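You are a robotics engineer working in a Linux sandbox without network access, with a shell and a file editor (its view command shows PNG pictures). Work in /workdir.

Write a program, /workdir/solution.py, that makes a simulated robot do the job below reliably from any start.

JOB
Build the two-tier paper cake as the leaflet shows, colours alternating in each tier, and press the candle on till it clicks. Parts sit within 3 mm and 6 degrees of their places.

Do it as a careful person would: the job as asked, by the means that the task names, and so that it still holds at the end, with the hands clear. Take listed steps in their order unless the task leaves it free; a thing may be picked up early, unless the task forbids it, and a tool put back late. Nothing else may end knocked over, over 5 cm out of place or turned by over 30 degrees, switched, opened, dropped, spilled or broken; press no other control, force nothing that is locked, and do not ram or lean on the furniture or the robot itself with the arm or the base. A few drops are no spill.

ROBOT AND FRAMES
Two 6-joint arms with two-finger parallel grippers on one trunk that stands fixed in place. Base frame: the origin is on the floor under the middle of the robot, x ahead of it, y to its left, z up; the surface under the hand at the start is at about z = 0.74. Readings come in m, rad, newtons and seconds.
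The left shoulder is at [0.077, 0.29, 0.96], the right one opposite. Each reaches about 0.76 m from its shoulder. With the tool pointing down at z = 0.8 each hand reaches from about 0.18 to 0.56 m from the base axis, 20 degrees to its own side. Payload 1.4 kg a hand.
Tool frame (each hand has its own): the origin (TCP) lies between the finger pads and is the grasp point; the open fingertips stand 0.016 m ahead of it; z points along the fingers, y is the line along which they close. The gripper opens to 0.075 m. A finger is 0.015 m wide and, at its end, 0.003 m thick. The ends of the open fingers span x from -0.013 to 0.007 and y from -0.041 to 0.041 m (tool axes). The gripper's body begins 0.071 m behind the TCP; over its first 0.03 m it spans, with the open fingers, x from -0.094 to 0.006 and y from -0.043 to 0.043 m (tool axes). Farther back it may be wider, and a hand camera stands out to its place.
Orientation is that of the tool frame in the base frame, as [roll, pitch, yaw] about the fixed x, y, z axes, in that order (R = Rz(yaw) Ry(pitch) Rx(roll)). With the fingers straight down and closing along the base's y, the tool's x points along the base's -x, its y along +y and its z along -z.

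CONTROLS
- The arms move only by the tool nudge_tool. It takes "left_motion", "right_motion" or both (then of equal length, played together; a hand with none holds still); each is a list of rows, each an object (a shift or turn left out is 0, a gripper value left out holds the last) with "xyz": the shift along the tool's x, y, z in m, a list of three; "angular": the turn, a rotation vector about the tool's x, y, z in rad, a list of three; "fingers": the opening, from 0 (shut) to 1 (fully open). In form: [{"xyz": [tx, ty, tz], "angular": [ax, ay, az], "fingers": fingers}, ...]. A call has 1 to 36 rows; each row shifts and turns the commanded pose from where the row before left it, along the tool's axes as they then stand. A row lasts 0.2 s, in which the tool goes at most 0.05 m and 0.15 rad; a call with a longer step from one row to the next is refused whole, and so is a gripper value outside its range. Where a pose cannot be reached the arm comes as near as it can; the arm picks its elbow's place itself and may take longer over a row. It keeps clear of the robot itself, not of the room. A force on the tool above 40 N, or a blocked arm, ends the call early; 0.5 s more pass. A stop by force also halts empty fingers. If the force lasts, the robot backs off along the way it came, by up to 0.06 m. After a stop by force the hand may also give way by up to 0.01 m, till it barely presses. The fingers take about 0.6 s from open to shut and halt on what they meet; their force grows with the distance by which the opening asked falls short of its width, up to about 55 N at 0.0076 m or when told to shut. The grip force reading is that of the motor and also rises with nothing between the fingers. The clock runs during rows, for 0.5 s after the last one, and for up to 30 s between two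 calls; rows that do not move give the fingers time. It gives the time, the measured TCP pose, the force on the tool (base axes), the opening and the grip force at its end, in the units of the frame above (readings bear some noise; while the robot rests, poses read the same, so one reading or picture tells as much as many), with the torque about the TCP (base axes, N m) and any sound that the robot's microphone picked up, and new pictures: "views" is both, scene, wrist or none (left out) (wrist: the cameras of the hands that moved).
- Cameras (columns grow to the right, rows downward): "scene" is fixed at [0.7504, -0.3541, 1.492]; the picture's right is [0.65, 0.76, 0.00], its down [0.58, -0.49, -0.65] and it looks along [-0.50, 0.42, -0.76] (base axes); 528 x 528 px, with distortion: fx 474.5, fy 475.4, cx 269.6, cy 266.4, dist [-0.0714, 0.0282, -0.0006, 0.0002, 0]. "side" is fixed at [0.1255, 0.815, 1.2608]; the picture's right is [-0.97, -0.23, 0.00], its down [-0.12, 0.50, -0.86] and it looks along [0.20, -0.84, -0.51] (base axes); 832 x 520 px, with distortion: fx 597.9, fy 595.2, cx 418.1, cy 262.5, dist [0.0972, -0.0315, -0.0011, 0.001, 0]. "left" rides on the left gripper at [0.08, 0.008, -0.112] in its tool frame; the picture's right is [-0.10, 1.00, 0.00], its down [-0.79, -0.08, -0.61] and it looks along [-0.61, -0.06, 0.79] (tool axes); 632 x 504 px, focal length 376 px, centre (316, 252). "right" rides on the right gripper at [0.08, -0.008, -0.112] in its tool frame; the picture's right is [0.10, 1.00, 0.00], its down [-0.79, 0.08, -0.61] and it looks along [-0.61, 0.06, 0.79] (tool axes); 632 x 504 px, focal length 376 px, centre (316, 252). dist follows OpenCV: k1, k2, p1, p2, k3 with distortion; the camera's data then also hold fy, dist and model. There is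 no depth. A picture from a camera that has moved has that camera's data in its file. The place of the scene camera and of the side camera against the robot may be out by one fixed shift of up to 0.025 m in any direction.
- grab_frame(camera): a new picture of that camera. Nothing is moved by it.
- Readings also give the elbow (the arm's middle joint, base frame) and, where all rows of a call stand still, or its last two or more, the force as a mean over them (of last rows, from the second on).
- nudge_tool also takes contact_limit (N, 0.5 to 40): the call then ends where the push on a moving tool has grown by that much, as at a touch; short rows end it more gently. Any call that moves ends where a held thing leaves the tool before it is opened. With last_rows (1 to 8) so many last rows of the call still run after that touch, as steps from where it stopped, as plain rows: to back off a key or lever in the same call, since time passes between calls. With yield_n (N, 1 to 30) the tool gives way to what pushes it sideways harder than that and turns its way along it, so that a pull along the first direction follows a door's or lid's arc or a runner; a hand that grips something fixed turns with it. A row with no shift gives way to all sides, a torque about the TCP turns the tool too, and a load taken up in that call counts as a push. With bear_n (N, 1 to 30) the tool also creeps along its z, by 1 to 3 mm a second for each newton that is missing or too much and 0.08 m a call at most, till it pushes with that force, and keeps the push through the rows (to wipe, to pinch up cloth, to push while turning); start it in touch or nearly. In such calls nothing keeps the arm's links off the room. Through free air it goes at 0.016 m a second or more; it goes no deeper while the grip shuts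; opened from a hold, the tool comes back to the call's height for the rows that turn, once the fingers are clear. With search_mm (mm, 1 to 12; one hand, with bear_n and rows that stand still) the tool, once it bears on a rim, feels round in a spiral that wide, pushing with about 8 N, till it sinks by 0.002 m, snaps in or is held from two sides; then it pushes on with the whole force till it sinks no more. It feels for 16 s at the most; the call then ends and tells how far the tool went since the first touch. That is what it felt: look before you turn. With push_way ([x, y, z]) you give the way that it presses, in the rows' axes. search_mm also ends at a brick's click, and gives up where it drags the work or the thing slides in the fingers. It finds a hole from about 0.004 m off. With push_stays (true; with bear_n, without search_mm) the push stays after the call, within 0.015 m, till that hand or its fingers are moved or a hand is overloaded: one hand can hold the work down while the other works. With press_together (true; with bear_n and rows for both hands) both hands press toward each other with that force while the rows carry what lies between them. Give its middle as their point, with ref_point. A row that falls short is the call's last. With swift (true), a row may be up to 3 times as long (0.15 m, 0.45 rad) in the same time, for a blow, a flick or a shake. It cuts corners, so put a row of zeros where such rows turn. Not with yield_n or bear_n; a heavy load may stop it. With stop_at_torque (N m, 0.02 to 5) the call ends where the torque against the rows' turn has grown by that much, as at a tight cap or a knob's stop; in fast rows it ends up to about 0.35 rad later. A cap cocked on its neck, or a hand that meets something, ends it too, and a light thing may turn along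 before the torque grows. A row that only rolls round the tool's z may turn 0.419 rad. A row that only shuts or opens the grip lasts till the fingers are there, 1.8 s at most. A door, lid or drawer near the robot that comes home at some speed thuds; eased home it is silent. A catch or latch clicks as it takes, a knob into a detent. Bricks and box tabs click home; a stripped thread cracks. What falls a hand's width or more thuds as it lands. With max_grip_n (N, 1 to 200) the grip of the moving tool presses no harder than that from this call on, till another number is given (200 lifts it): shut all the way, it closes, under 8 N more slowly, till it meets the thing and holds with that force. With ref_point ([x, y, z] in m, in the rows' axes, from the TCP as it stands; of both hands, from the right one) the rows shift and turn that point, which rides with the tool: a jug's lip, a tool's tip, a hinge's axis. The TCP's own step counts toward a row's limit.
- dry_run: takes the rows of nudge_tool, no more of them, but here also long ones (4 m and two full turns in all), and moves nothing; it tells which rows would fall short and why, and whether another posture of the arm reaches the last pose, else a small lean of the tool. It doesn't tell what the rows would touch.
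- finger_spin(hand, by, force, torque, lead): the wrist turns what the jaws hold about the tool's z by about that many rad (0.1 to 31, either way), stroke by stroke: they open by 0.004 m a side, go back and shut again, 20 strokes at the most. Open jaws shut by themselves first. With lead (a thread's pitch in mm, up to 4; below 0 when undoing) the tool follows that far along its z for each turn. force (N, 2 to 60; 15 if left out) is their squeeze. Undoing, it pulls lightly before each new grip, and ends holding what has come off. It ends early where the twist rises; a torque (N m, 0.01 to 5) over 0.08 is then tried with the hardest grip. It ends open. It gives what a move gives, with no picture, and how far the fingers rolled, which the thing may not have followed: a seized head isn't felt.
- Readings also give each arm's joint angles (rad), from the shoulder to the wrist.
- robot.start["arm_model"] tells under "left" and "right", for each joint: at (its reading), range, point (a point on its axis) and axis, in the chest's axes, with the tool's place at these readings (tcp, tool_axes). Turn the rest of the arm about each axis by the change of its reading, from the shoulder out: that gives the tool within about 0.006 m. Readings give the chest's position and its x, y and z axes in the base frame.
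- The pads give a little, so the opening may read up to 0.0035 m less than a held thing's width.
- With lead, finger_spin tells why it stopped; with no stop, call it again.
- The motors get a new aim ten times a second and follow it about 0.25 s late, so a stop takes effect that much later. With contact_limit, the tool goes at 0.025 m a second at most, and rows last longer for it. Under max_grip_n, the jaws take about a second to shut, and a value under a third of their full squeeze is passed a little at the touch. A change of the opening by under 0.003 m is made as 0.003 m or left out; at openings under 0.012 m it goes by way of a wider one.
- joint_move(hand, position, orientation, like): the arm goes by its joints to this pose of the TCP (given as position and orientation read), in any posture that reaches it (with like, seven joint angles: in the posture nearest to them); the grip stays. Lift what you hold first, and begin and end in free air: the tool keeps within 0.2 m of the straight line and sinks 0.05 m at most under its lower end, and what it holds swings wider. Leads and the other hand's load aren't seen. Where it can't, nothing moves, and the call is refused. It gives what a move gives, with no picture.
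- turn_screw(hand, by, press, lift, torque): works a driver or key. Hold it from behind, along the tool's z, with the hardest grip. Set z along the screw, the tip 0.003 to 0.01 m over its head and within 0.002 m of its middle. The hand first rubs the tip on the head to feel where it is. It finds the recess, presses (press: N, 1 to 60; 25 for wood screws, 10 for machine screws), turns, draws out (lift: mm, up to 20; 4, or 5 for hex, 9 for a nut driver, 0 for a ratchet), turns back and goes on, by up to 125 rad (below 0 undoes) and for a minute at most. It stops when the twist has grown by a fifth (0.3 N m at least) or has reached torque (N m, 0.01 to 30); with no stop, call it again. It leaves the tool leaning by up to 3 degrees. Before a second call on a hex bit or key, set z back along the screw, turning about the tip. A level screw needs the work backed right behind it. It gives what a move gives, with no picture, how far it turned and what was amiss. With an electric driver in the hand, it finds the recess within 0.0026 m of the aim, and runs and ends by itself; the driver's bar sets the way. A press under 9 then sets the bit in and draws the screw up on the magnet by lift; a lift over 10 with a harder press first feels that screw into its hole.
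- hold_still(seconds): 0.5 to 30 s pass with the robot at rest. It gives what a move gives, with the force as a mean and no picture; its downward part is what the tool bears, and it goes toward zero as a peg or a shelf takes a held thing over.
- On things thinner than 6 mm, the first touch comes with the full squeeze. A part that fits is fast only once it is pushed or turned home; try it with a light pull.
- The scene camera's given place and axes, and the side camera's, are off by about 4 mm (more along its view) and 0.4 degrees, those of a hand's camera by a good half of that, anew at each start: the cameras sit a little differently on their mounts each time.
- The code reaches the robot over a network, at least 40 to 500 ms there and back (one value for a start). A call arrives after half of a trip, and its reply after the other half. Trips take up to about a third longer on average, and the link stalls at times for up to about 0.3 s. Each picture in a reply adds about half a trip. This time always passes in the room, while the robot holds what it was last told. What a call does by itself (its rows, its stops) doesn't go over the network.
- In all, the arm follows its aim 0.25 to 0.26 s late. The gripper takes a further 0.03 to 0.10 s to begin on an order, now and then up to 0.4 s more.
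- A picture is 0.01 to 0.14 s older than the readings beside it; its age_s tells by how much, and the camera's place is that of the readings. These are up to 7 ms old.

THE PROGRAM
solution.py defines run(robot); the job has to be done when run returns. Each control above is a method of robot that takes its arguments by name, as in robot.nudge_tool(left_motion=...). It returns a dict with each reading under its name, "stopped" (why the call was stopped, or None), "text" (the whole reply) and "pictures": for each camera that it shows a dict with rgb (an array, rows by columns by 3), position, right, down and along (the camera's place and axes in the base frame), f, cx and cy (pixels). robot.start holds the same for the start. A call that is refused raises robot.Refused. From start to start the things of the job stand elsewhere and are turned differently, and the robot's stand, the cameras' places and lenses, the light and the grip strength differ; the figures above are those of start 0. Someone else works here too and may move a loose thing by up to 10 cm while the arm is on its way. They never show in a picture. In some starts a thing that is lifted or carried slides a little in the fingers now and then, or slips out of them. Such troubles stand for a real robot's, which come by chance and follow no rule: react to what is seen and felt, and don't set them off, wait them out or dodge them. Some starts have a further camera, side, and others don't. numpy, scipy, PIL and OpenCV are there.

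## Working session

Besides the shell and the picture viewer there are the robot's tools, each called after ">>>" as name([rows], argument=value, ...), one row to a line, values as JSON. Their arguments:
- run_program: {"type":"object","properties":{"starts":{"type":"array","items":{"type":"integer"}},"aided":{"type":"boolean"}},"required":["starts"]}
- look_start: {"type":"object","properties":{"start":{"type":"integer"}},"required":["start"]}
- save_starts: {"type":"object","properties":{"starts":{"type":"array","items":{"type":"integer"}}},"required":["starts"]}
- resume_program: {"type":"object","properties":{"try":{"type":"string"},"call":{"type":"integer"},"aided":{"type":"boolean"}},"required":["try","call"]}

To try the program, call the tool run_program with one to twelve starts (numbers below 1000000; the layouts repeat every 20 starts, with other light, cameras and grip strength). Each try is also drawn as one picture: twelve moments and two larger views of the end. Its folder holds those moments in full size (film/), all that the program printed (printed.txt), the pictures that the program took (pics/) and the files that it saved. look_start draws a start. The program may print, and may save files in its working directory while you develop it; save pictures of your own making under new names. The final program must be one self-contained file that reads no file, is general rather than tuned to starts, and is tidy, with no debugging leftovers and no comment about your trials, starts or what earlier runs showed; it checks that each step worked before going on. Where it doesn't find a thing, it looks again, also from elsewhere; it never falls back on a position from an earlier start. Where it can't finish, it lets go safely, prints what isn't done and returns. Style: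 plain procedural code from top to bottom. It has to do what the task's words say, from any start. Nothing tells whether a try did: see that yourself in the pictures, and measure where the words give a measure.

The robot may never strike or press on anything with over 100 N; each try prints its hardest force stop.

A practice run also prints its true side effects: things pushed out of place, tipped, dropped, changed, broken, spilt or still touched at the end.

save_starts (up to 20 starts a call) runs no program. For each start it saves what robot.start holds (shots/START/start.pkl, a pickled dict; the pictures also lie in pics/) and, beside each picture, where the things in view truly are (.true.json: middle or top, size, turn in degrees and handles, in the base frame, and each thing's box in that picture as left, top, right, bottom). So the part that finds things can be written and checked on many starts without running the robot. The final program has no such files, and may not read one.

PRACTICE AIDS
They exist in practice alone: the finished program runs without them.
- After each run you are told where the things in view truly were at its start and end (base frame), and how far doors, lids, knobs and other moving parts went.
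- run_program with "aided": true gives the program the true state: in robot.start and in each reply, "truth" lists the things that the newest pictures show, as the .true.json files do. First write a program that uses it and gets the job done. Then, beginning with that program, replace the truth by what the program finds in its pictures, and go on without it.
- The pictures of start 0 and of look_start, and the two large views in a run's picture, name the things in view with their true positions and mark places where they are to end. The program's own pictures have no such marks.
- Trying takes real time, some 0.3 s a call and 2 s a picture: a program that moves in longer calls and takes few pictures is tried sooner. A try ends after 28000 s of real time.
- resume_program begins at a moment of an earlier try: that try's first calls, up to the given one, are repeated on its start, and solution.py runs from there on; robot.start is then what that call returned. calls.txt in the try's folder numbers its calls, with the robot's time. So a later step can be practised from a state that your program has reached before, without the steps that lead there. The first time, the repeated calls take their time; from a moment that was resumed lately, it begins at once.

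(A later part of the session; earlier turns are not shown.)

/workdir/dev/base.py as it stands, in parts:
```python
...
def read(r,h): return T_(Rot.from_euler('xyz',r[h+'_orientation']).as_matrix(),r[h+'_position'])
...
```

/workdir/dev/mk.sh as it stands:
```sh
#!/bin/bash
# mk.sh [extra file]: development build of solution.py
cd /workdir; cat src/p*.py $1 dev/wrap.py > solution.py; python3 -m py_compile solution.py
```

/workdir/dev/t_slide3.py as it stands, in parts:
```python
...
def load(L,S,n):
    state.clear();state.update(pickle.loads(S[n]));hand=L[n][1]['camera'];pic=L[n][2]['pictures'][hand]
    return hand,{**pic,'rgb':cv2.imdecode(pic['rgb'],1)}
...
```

```bash
cd /workdir; cat src/p*.py > solution.py; python3 -m py_compile solution.py; ls runs/024_start111 runs/024_start111/film; ls runs/024_start111/pics | tail -3; cat runs/024_start111/printed.txt | cut -c1-300; tail -3 runs/024_start111/calls.txt | cut -c1-200; ls runs | tail -3; ls
```

```text
runs/024_start111:
calls.txt
film
film.png
pics
printed.txt
solution.py

runs/024_start111/film:
00_0s.png
01_31s.png
02_72s.png
03_99s.png
04_131s.png
05_190s.png
06_247s.png
07_342s.png
08_425s.png
09_534s.png
10_743s.png
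11_808s.png
477_left.png
486_left.json
486_left.png
the brown part slipped out of the fingers
Not done, as no hand can carry the brown part. Not on the cake: brown, board, yellow, yellow, yellow, white, white, white, candle.
443 804.1 s dry_run
444 804.3 s dry_run
445 807.5 s nudge_tool
029_start173
029_start174
029_start179
__pycache__
dev
pics
runs
shots
solution.py
src
start0
tmp
```

>>> run_program(starts=[181,182,185,199])

```text
start 181: the program ran to its end; ended at 1105 s after 633 calls; force stops 0; side effects: none; picture: runs/030_start181/film.png
truly, at the start (base frame, m): gold cake drum middle [0.437, 0.167, 0.804], turned -114.0 degrees; large pink cake wedge middle [0.33, 0.342, 0.772], turned -2.0 degrees; large brown cake wedge middle [0.335, 0.422, 0.772], turned 178.0 degrees; large pink cake wedge middle [0.43, 0.419, 0.772], turned -2.0 degrees; large brown cake wedge middle [0.335, 0.502, 0.772], turned -2.0 degrees; large pink cake wedge middle [0.436, 0.499, 0.772], turned 178.0 degrees; large brown cake wedge middle [0.431, 0.339, 0.772], turned 178.0 degrees; large pink cake wedge middle [0.526, 0.336, 0.772], turned -2.0 degrees; large brown cake wedge middle [0.531, 0.416, 0.772], turned 178.0 degrees; small tier board middle [0.502, -0.157, 0.778], turned -49.0 degrees; small yellow cake wedge middle [0.317, 0.002, 0.768], turned 7.0 degrees; small white cake wedge middle [0.314, -0.078, 0.768], turned -9.0 degrees; small yellow cake wedge middle [0.387, 0.0, 0.768], turned -13.0 degrees; small white cake wedge middle [0.312, -0.158, 0.768], turned 4.0 degrees; small yellow cake wedge middle [0.382, -0.161, 0.768], turned 10.0 degrees; small white cake wedge middle [0.37, -0.308, 0.763], turned 79.0 degrees
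truly, at the end (base frame, m): gold cake drum middle [0.437, 0.168, 0.804], turned -114.0 degrees; large pink cake wedge middle [0.436, 0.117, 0.784], turned -91.0 degrees; large brown cake wedge middle [0.402, 0.204, 0.784], turned 135.0 degrees; large pink cake wedge middle [0.486, 0.167, 0.784], turned -1.0 degrees; large brown cake wedge middle [0.471, 0.132, 0.784], turned -46.0 degrees; large pink cake wedge middle [0.388, 0.169, 0.784], turned 179.0 degrees; large brown cake wedge middle [0.401, 0.133, 0.784], turned -136.0 degrees; large pink cake wedge middle [0.438, 0.217, 0.784], turned 89.0 degrees; large brown cake wedge middle [0.472, 0.202, 0.784], turned 44.0 degrees; small tier board middle [0.438, 0.168, 0.823], turned -19.0 degrees; small yellow cake wedge middle [0.41, 0.184, 0.824], turned 150.0 degrees; small white cake wedge middle [0.438, 0.2, 0.824], turned 90.0 degrees; small yellow cake wedge middle [0.438, 0.137, 0.824], turned -90.0 degrees; small white cake wedge middle [0.466, 0.153, 0.824], turned -30.0 degrees; small yellow cake wedge middle [0.464, 0.184, 0.824], turned 30.0 degrees; small white cake wedge middle [0.411, 0.152, 0.824], turned -150.0 degrees
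the brown part slipped out of the fingers
The cake is built and the candle is on.

start 182: the program ran to its end; ended at 1491 s after 760 calls; force stops 0; side effects: none; picture: runs/030_start182/film.png
truly, at the start (base frame, m): gold cake drum middle [0.493, 0.075, 0.804], turned -92.0 degrees; large pink cake wedge middle [0.379, 0.247, 0.772], turned -2.0 degrees; large brown cake wedge middle [0.385, 0.327, 0.772], turned 178.0 degrees; large pink cake wedge middle [0.479, 0.323, 0.772], turned -2.0 degrees; large brown cake wedge middle [0.384, 0.407, 0.772], turned -2.0 degrees; large pink cake wedge middle [0.485, 0.403, 0.772], turned 178.0 degrees; large brown cake wedge middle [0.48, 0.243, 0.772], turned 178.0 degrees; large pink cake wedge middle [0.575, 0.24, 0.772], turned -2.0 degrees; large brown cake wedge middle [0.581, 0.32, 0.772], turned 178.0 degrees; small tier board middle [0.557, -0.248, 0.778], turned -78.0 degrees; small yellow cake wedge middle [0.364, -0.093, 0.768], turned 7.0 degrees; small white cake wedge middle [0.362, -0.173, 0.768], turned -9.0 degrees; small yellow cake wedge middle [0.434, -0.095, 0.768], turned -13.0 degrees; small white cake wedge middle [0.359, -0.253, 0.768], turned 4.0 degrees; small yellow cake wedge middle [0.429, -0.256, 0.768], turned 10.0 degrees; small white cake wedge middle [0.432, -0.175, 0.768], turned -6.0 degrees
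truly, at the end (base frame, m): gold cake drum middle [0.493, 0.075, 0.804], turned -92.0 degrees; large pink cake wedge middle [0.494, 0.126, 0.784], turned 88.0 degrees; large brown cake wedge middle [0.455, 0.042, 0.784], turned -137.0 degrees; large pink cake wedge middle [0.444, 0.077, 0.784], turned 178.0 degrees; large brown cake wedge middle [0.527, 0.039, 0.784], turned -47.0 degrees; large pink cake wedge middle [0.49, 0.025, 0.784], turned -92.0 degrees; large brown cake wedge middle [0.459, 0.113, 0.784], turned 133.0 degrees; large pink cake wedge middle [0.542, 0.073, 0.784], turned -3.0 degrees; large brown cake wedge middle [0.528, 0.109, 0.784], turned 44.0 degrees; small tier board middle [0.492, 0.075, 0.823], turned -33.0 degrees; small yellow cake wedge middle [0.465, 0.091, 0.824], turned 148.0 degrees; small white cake wedge middle [0.493, 0.107, 0.824], turned 88.0 degrees; small yellow cake wedge middle [0.52, 0.09, 0.824], turned 29.0 degrees; small white cake wedge middle [0.464, 0.061, 0.824], turned -151.0 degrees; small yellow cake wedge middle [0.492, 0.043, 0.824], turned -91.0 degrees; small white cake wedge middle [0.519, 0.059, 0.824], turned -32.0 degrees
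the pink part slipped out of the fingers
The cake is built and the candle is on.

start 185: the program ran to its end; ended at 1192 s after 598 calls; force stops 0; side effects: none; picture: runs/030_start185/film.png
truly, at the start (base frame, m): gold cake drum middle [0.384, 0.175, 0.804], turned -17.0 degrees; large pink cake wedge middle [0.298, 0.342, 0.772], turned 2.0 degrees; large brown cake wedge middle [0.298, 0.422, 0.772], turned -178.0 degrees; large pink cake wedge middle [0.393, 0.426, 0.772], turned 2.0 degrees; large brown cake wedge middle [0.292, 0.502, 0.772], turned 2.0 degrees; large pink cake wedge middle [0.393, 0.506, 0.772], turned -178.0 degrees; large brown cake wedge middle [0.399, 0.346, 0.772], turned -178.0 degrees; large pink cake wedge middle [0.494, 0.35, 0.772], turned 2.0 degrees; large brown cake wedge middle [0.494, 0.43, 0.772], turned -178.0 degrees; small tier board middle [0.5, -0.133, 0.778], turned -11.0 degrees; small yellow cake wedge middle [0.309, 0.002, 0.768], turned 11.0 degrees; small white cake wedge middle [0.312, -0.078, 0.768], turned -5.0 degrees; small yellow cake wedge middle [0.379, 0.005, 0.768], turned -9.0 degrees; small white cake wedge middle [0.315, -0.158, 0.768], turned 8.0 degrees; small yellow cake wedge middle [0.385, -0.156, 0.768], turned 14.0 degrees; small white cake wedge middle [0.382, -0.075, 0.768], turned -2.0 degrees
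truly, at the end (base frame, m): gold cake drum middle [0.383, 0.175, 0.804], turned -17.0 degrees; large pink cake wedge middle [0.432, 0.178, 0.784], turned 3.0 degrees; large brown cake wedge middle [0.42, 0.142, 0.784], turned -42.0 degrees; large pink cake wedge middle [0.385, 0.126, 0.784], turned -87.0 degrees; large brown cake wedge middle [0.416, 0.212, 0.784], turned 48.0 degrees; large pink cake wedge middle [0.334, 0.173, 0.784], turned -177.0 degrees; large brown cake wedge middle [0.35, 0.138, 0.784], turned -132.0 degrees; large pink cake wedge middle [0.381, 0.224, 0.784], turned 93.0 degrees; large brown cake wedge middle [0.346, 0.21, 0.784], turned 138.0 degrees; small tier board middle [0.383, 0.176, 0.823], turned 16.0 degrees; small yellow cake wedge middle [0.384, 0.144, 0.824], turned -86.0 degrees; small white cake wedge middle [0.357, 0.159, 0.824], turned -146.0 degrees; small yellow cake wedge middle [0.408, 0.193, 0.824], turned 33.0 degrees; small white cake wedge middle [0.381, 0.207, 0.824], turned 93.0 degrees; small yellow cake wedge middle [0.354, 0.19, 0.824], turned 152.0 degrees; small white cake wedge middle [0.41, 0.162, 0.824], turned -27.0 degrees
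The cake is built and the candle is on.

start 199: the program ran to its end; ended at 1087 s after 578 calls; force stops 0; side effects: none; picture: runs/030_start199/film.png
truly, at the start (base frame, m): gold cake drum middle [0.512, 0.069, 0.804], turned 102.0 degrees; large pink cake wedge middle [0.436, 0.242, 0.772], turned -2.0 degrees; large brown cake wedge middle [0.442, 0.322, 0.772], turned 178.0 degrees; large pink cake wedge middle [0.537, 0.318, 0.772], turned -2.0 degrees; large brown cake wedge middle [0.442, 0.402, 0.772], turned -2.0 degrees; large pink cake wedge middle [0.543, 0.398, 0.772], turned 178.0 degrees; large brown cake wedge middle [0.537, 0.238, 0.772], turned 178.0 degrees; large pink cake wedge middle [0.632, 0.235, 0.772], turned -2.0 degrees; large brown cake wedge middle [0.638, 0.315, 0.772], turned 178.0 degrees; small tier board middle [0.587, -0.232, 0.778], turned -92.0 degrees; small yellow cake wedge middle [0.42, -0.098, 0.768], turned 7.0 degrees; small white cake wedge middle [0.418, -0.178, 0.768], turned -9.0 degrees; small yellow cake wedge middle [0.49, -0.1, 0.768], turned -13.0 degrees; small white cake wedge middle [0.415, -0.258, 0.768], turned 4.0 degrees; small yellow cake wedge middle [0.485, -0.261, 0.768], turned 10.0 degrees; small white cake wedge middle [0.488, -0.18, 0.768], turned -6.0 degrees
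truly, at the end (base frame, m): gold cake drum middle [0.512, 0.069, 0.804], turned 102.0 degrees; large pink cake wedge middle [0.514, 0.118, 0.784], turned 87.0 degrees; large brown cake wedge middle [0.475, 0.037, 0.784], turned -139.0 degrees; large pink cake wedge middle [0.463, 0.073, 0.784], turned 177.0 degrees; large brown cake wedge middle [0.545, 0.032, 0.784], turned -49.0 degrees; large pink cake wedge middle [0.508, 0.02, 0.784], turned -94.0 degrees; large brown cake wedge middle [0.479, 0.106, 0.784], turned 132.0 degrees; large pink cake wedge middle [0.562, 0.066, 0.784], turned -3.0 degrees; large brown cake wedge middle [0.549, 0.102, 0.784], turned 42.0 degrees; small tier board middle [0.512, 0.07, 0.823], turned -51.0 degrees; small yellow cake wedge middle [0.541, 0.083, 0.824], turned 26.0 degrees; small white cake wedge middle [0.514, 0.101, 0.824], turned 85.0 degrees; small yellow cake wedge middle [0.509, 0.039, 0.824], turned -94.0 degrees; small white cake wedge middle [0.484, 0.056, 0.824], turned -156.0 degrees; small yellow cake wedge middle [0.486, 0.088, 0.824], turned 144.0 degrees; small white cake wedge middle [0.537, 0.052, 0.824], turned -35.0 degrees
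The cake is built and the candle is on.
```

```bash
cd /workdir; mkdir -p good; cp solution.py good/solution_030.py; cat > dev/t_slips.py <<'E'
import glob,re,pickle,sys
n=0
for d in sorted(glob.glob('/workdir/runs/0*')):
    try: tr=open(d+'/trace.txt').read().split('\n')
    except: continue
    if sum('PLAN' in l for l in tr)<10: continue
    n+=1
    for i,l in enumerate(tr):
        if 'left the tool' in l:
            pl=[k for k in tr[:i] if 'PLAN' in k];pk=[k for k in tr[:i] if 'PICK True' in k];prev=[k for k in tr[:i] if ' dry ' not in k][-1]
            L=pickle.load(open(d+'/log.pkl','rb'));m=int(l.split()[0]);h=pl[-1].split()[3]
            print(d.split('/')[-1],l.split()[0],' '.join(pl[-1].split()[3:7]),'picks',len(pk),'prev:',' '.join(prev.split()[2:4]),'z',L[m][2].get(h+'_position'))
print(n)
E
python3 dev/t_slips.py
```

```text
009_start4 106 left pink#3 seat 180 picks 3 prev: PICK True z [0.322, 0.419, 0.9056]
014_start4 143 left brown#6 seat 135 picks 5 prev: PICK True z [0.4134, 0.3285, 0.8835]
014_start4 157 left brown#5 seat 135 picks 6 prev: PICK True z [0.3066, 0.2405, 0.8823]
015_start0 57 left pink#1 seat 270 picks 2 prev: PICK True z [0.3258, 0.3163, 0.9227]
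015_start0 191 left brown#6 seat 45 picks 8 prev: PICK True z [0.383, 0.3016, 0.8717]
017_start0 105 left pink#4 seat 90 picks 2 prev: settle True z [0.237, 0.2345, 0.825]
023_start123 51 left pink#2 seat 270 picks 1 prev: PICK True z [0.4744, 0.2854, 0.9123]
023_start130 137 left pink#2 seat 90 picks 4 prev: PICK True z [0.2873, 0.2592, 0.8757]
023_start133 189 left brown#5 seat 135 picks 4 prev: look left z [0.5119, 0.2774, 0.8261]
026_start51 197 left brown#5 seat 45 picks 5 prev: PICK True z [0.3754, 0.3093, 0.8749]
63
```

```bash
cd /workdir; cat dev/t_moved.py | head -30
```

```text
# t_moved.py runs: jumps of things in the truth while no hand holds them
import pickle,sys,glob,numpy as np
for d in sum((sorted(glob.glob('/workdir/runs/%s*'%a)) for a in sys.argv[1:]),[]):
    L=pickle.load(open(d+'/log.pkl','rb'));seen=[(t['name'],np.array(t['centre']),t['yaw']) for f in glob.glob('/workdir/shots/%d/pics/*.true.json'%(int(d.split('start')[1])%20)) for t in __import__('json').load(open(f))['things']]
    for n,(name,kw,rep) in enumerate(L):
        for t in rep.get('truth') or []:
            c=np.array(t['centre']);old=[(np.linalg.norm(c-p),p,y) for m,p,y in seen if m==t['name']];o=min(old,key=lambda o:o[0]) if old else (1,None,0)
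            if o[0]>.004:
                seen.append((t['name'],c,t['yaw']))
                if (c[2]<.7795 and 'wedge' in t['name']) or 'drum' in t['name'] or (c[2]<.79 and 'board' in t['name']) or t['tilt']>12: print(d.split('/')[-1],n,t['name'],(c*1e3).round(),'yaw',t['yaw'],'tilt',t['tilt'],'from',o[1],o[2])
```

```bash
cd /workdir; python3 dev/t_moved.py 023 026 027 028 029 2>&1 | awk '{print $1,$2,$3,$4,$7,$8,$9,$10,$11,$12,$13,$14}' | grep -v " 0 small\| 0 large" | awk '{k=$1; c[k]++; if (c[k]<=5) print}' | cut -c1-90 | head -70
```

```text
023_start0 494 small white [ 313. -263. 768.] yaw -6.0 tilt 0
023_start105 273 small tier 499. -133. 786.] yaw -10.0 tilt 0 from
023_start111 327 large brown [294. 33. 900.] yaw -127.0 tilt 21 from
023_start111 328 large brown [282. 8. 830.] yaw -134.0 tilt 21 from
023_start111 371 large brown [194. 380. 858.] yaw -11.0 tilt 63 from
023_start111 373 large brown [192. 378. 820.] yaw -33.0 tilt 84 from
023_start111 375 large brown [192. 376. 809.] yaw -34.0 tilt 84 from
023_start121 429 small yellow [ 381. -162. 777.] yaw 9.0 tilt 0
023_start121 563 small white [308. 6. 777.] yaw -147.0 tilt 1 from
023_start121 565 small white [306. 4. 768.] yaw -147.0 tilt 0 from
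023_start122 117 large pink [475. 235. 903.] yaw 60.0 tilt 23 from
023_start122 307 large brown [374. 165. 772.] yaw -48.0 tilt 0 from
023_start123 51 large pink [528. 287. 779.] yaw 0.0 tilt 23 from
023_start123 71 large pink [530. 286. 793.] yaw 2.0 tilt 24 from
023_start123 76 large pink [448. 249. 772.] yaw -44.0 tilt 0 from
023_start130 137 large pink [297. 258. 772.] yaw 2.0 tilt 0 from
023_start130 152 large brown [372. 265. 772.] yaw -180.0 tilt 0 from
023_start130 158 large pink [365. 361. 772.] yaw 2.0 tilt 0 from
023_start133 79 large pink [422. 249. 772.] yaw 0.0 tilt 0 from
023_start133 131 large pink [511. 263. 901.] yaw 62.0 tilt 22 from
023_start133 189 large brown [528. 278. 772.] yaw 177.0 tilt 0 from
023_start133 219 large brown [433. 207. 772.] yaw 132.0 tilt 1 from
023_start133 388 large brown [445. 277. 779.] yaw 4.0 tilt 1 from
023_start139 437 small white [ 476. -277. 768.] yaw 1.0 tilt 0
023_start139 456 small white [503. -73. 886.] yaw 125.0 tilt 20 from
023_start4 168 large brown [259. 242. 772.] yaw 176.0 tilt 0 from
026_start111 310 large brown [211. 302. 772.] yaw -177.0 tilt 0 from
026_start111 332 large brown [328. 212. 772.] yaw 138.0 tilt 0 from
026_start133 120 large pink [507. 258. 900.] yaw 57.0 tilt 21 from
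026_start133 429 small yellow [427. -59. 779.] yaw -103.0 tilt 1 from
026_start133 514 small white [419. 8. 778.] yaw -129.0 tilt 1 from
026_start133 516 small white [419. 8. 769.] yaw -129.0 tilt 0 from
026_start31 162 large pink [201. 222. 779.] yaw 2.0 tilt 0 from
026_start31 301 large brown [208. 303. 772.] yaw -177.0 tilt 0 from
026_start31 324 large brown [333. 208. 772.] yaw -132.0 tilt 1 from
026_start51 197 large brown [373. 309. 772.] yaw -180.0 tilt 0 from
026_start51 216 large brown [379. 309. 772.] yaw -178.0 tilt 0 from
026_start51 239 large brown [289. 322. 772.] yaw -45.0 tilt 0 from
026_start51 362 large brown [213. 303. 772.] yaw -177.0 tilt 0 from
026_start51 391 large brown [328. 213. 772.] yaw -132.0 tilt 1 from
027_start142 120 large pink [475. 235. 902.] yaw 60.0 tilt 23 from
027_start142 518 small white [359. -15. 778.] yaw 139.0 tilt 0 from
027_start142 520 small white [360. -14. 768.] yaw 139.0 tilt 0 from
027_start145 231 large brown [326. 340. 772.] yaw 177.0 tilt 0 from
027_start153 51 large pink [452. 221. 772.] yaw 4.0 tilt 0 from
027_start153 130 large pink [507. 258. 898.] yaw 57.0 tilt 22 from
027_start153 438 small yellow [413. -67. 777.] yaw -58.0 tilt 1 from
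027_start153 440 small yellow [415. -67. 768.] yaw -58.0 tilt 1 from
027_start153 521 small white [414. -67. 777.] yaw 51.0 tilt 1 from
027_start154 508 small white [377. -19. 777.] yaw 40.0 tilt 0 from
027_start154 510 small white [378. -18. 769.] yaw 40.0 tilt 1 from
027_start159 112 large pink [496. 216. 899.] yaw 54.0 tilt 22 from
027_start159 495 small white [419. -27. 777.] yaw -140.0 tilt 1 from
027_start159 497 small white [418. -27. 768.] yaw -140.0 tilt 1 from
028_start141 477 small white [309. -68. 777.] yaw -101.0 tilt 1 from
028_start141 479 small white [308. -69. 768.] yaw -101.0 tilt 0 from
028_start142 107 large pink [474. 228. 901.] yaw 55.0 tilt 23 from
028_start146 515 small white [423. -90. 886.] yaw 134.0 tilt 13 from
028_start149 287 large brown [318. 64. 772.] yaw -88.0 tilt 0 from
028_start150 70 large pink [376. 373. 772.] yaw -2.0 tilt 0 from
028_start150 286 small tier -58. 894.] yaw 40.0 tilt 13 from [
028_start153 119 large pink [507. 264. 900.] yaw 62.0 tilt 21 from
028_start153 468 small yellow [413. -67. 779.] yaw -58.0 tilt 1 from
028_start153 470 small yellow [414. -67. 768.] yaw -58.0 tilt 1 from
028_start153 572 small white [411. -64. 777.] yaw 51.0 tilt 1 from
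028_start153 574 small white [411. -65. 768.] yaw 51.0 tilt 1 from
029_start148 203 large brown [422. 454. 772.] yaw 180.0 tilt 0 from
029_start168 498 small white [ 211. -199. 775.] yaw 5.0 tilt 0
029_start171 286 large brown [220. 303. 772.] yaw -178.0 tilt 0 from
029_start173 104 large pink [441. 215. 772.] yaw -135.0 tilt 0 from
```

```bash
cd /workdir; bash dev/mk.sh
```

```text
(no output)
```

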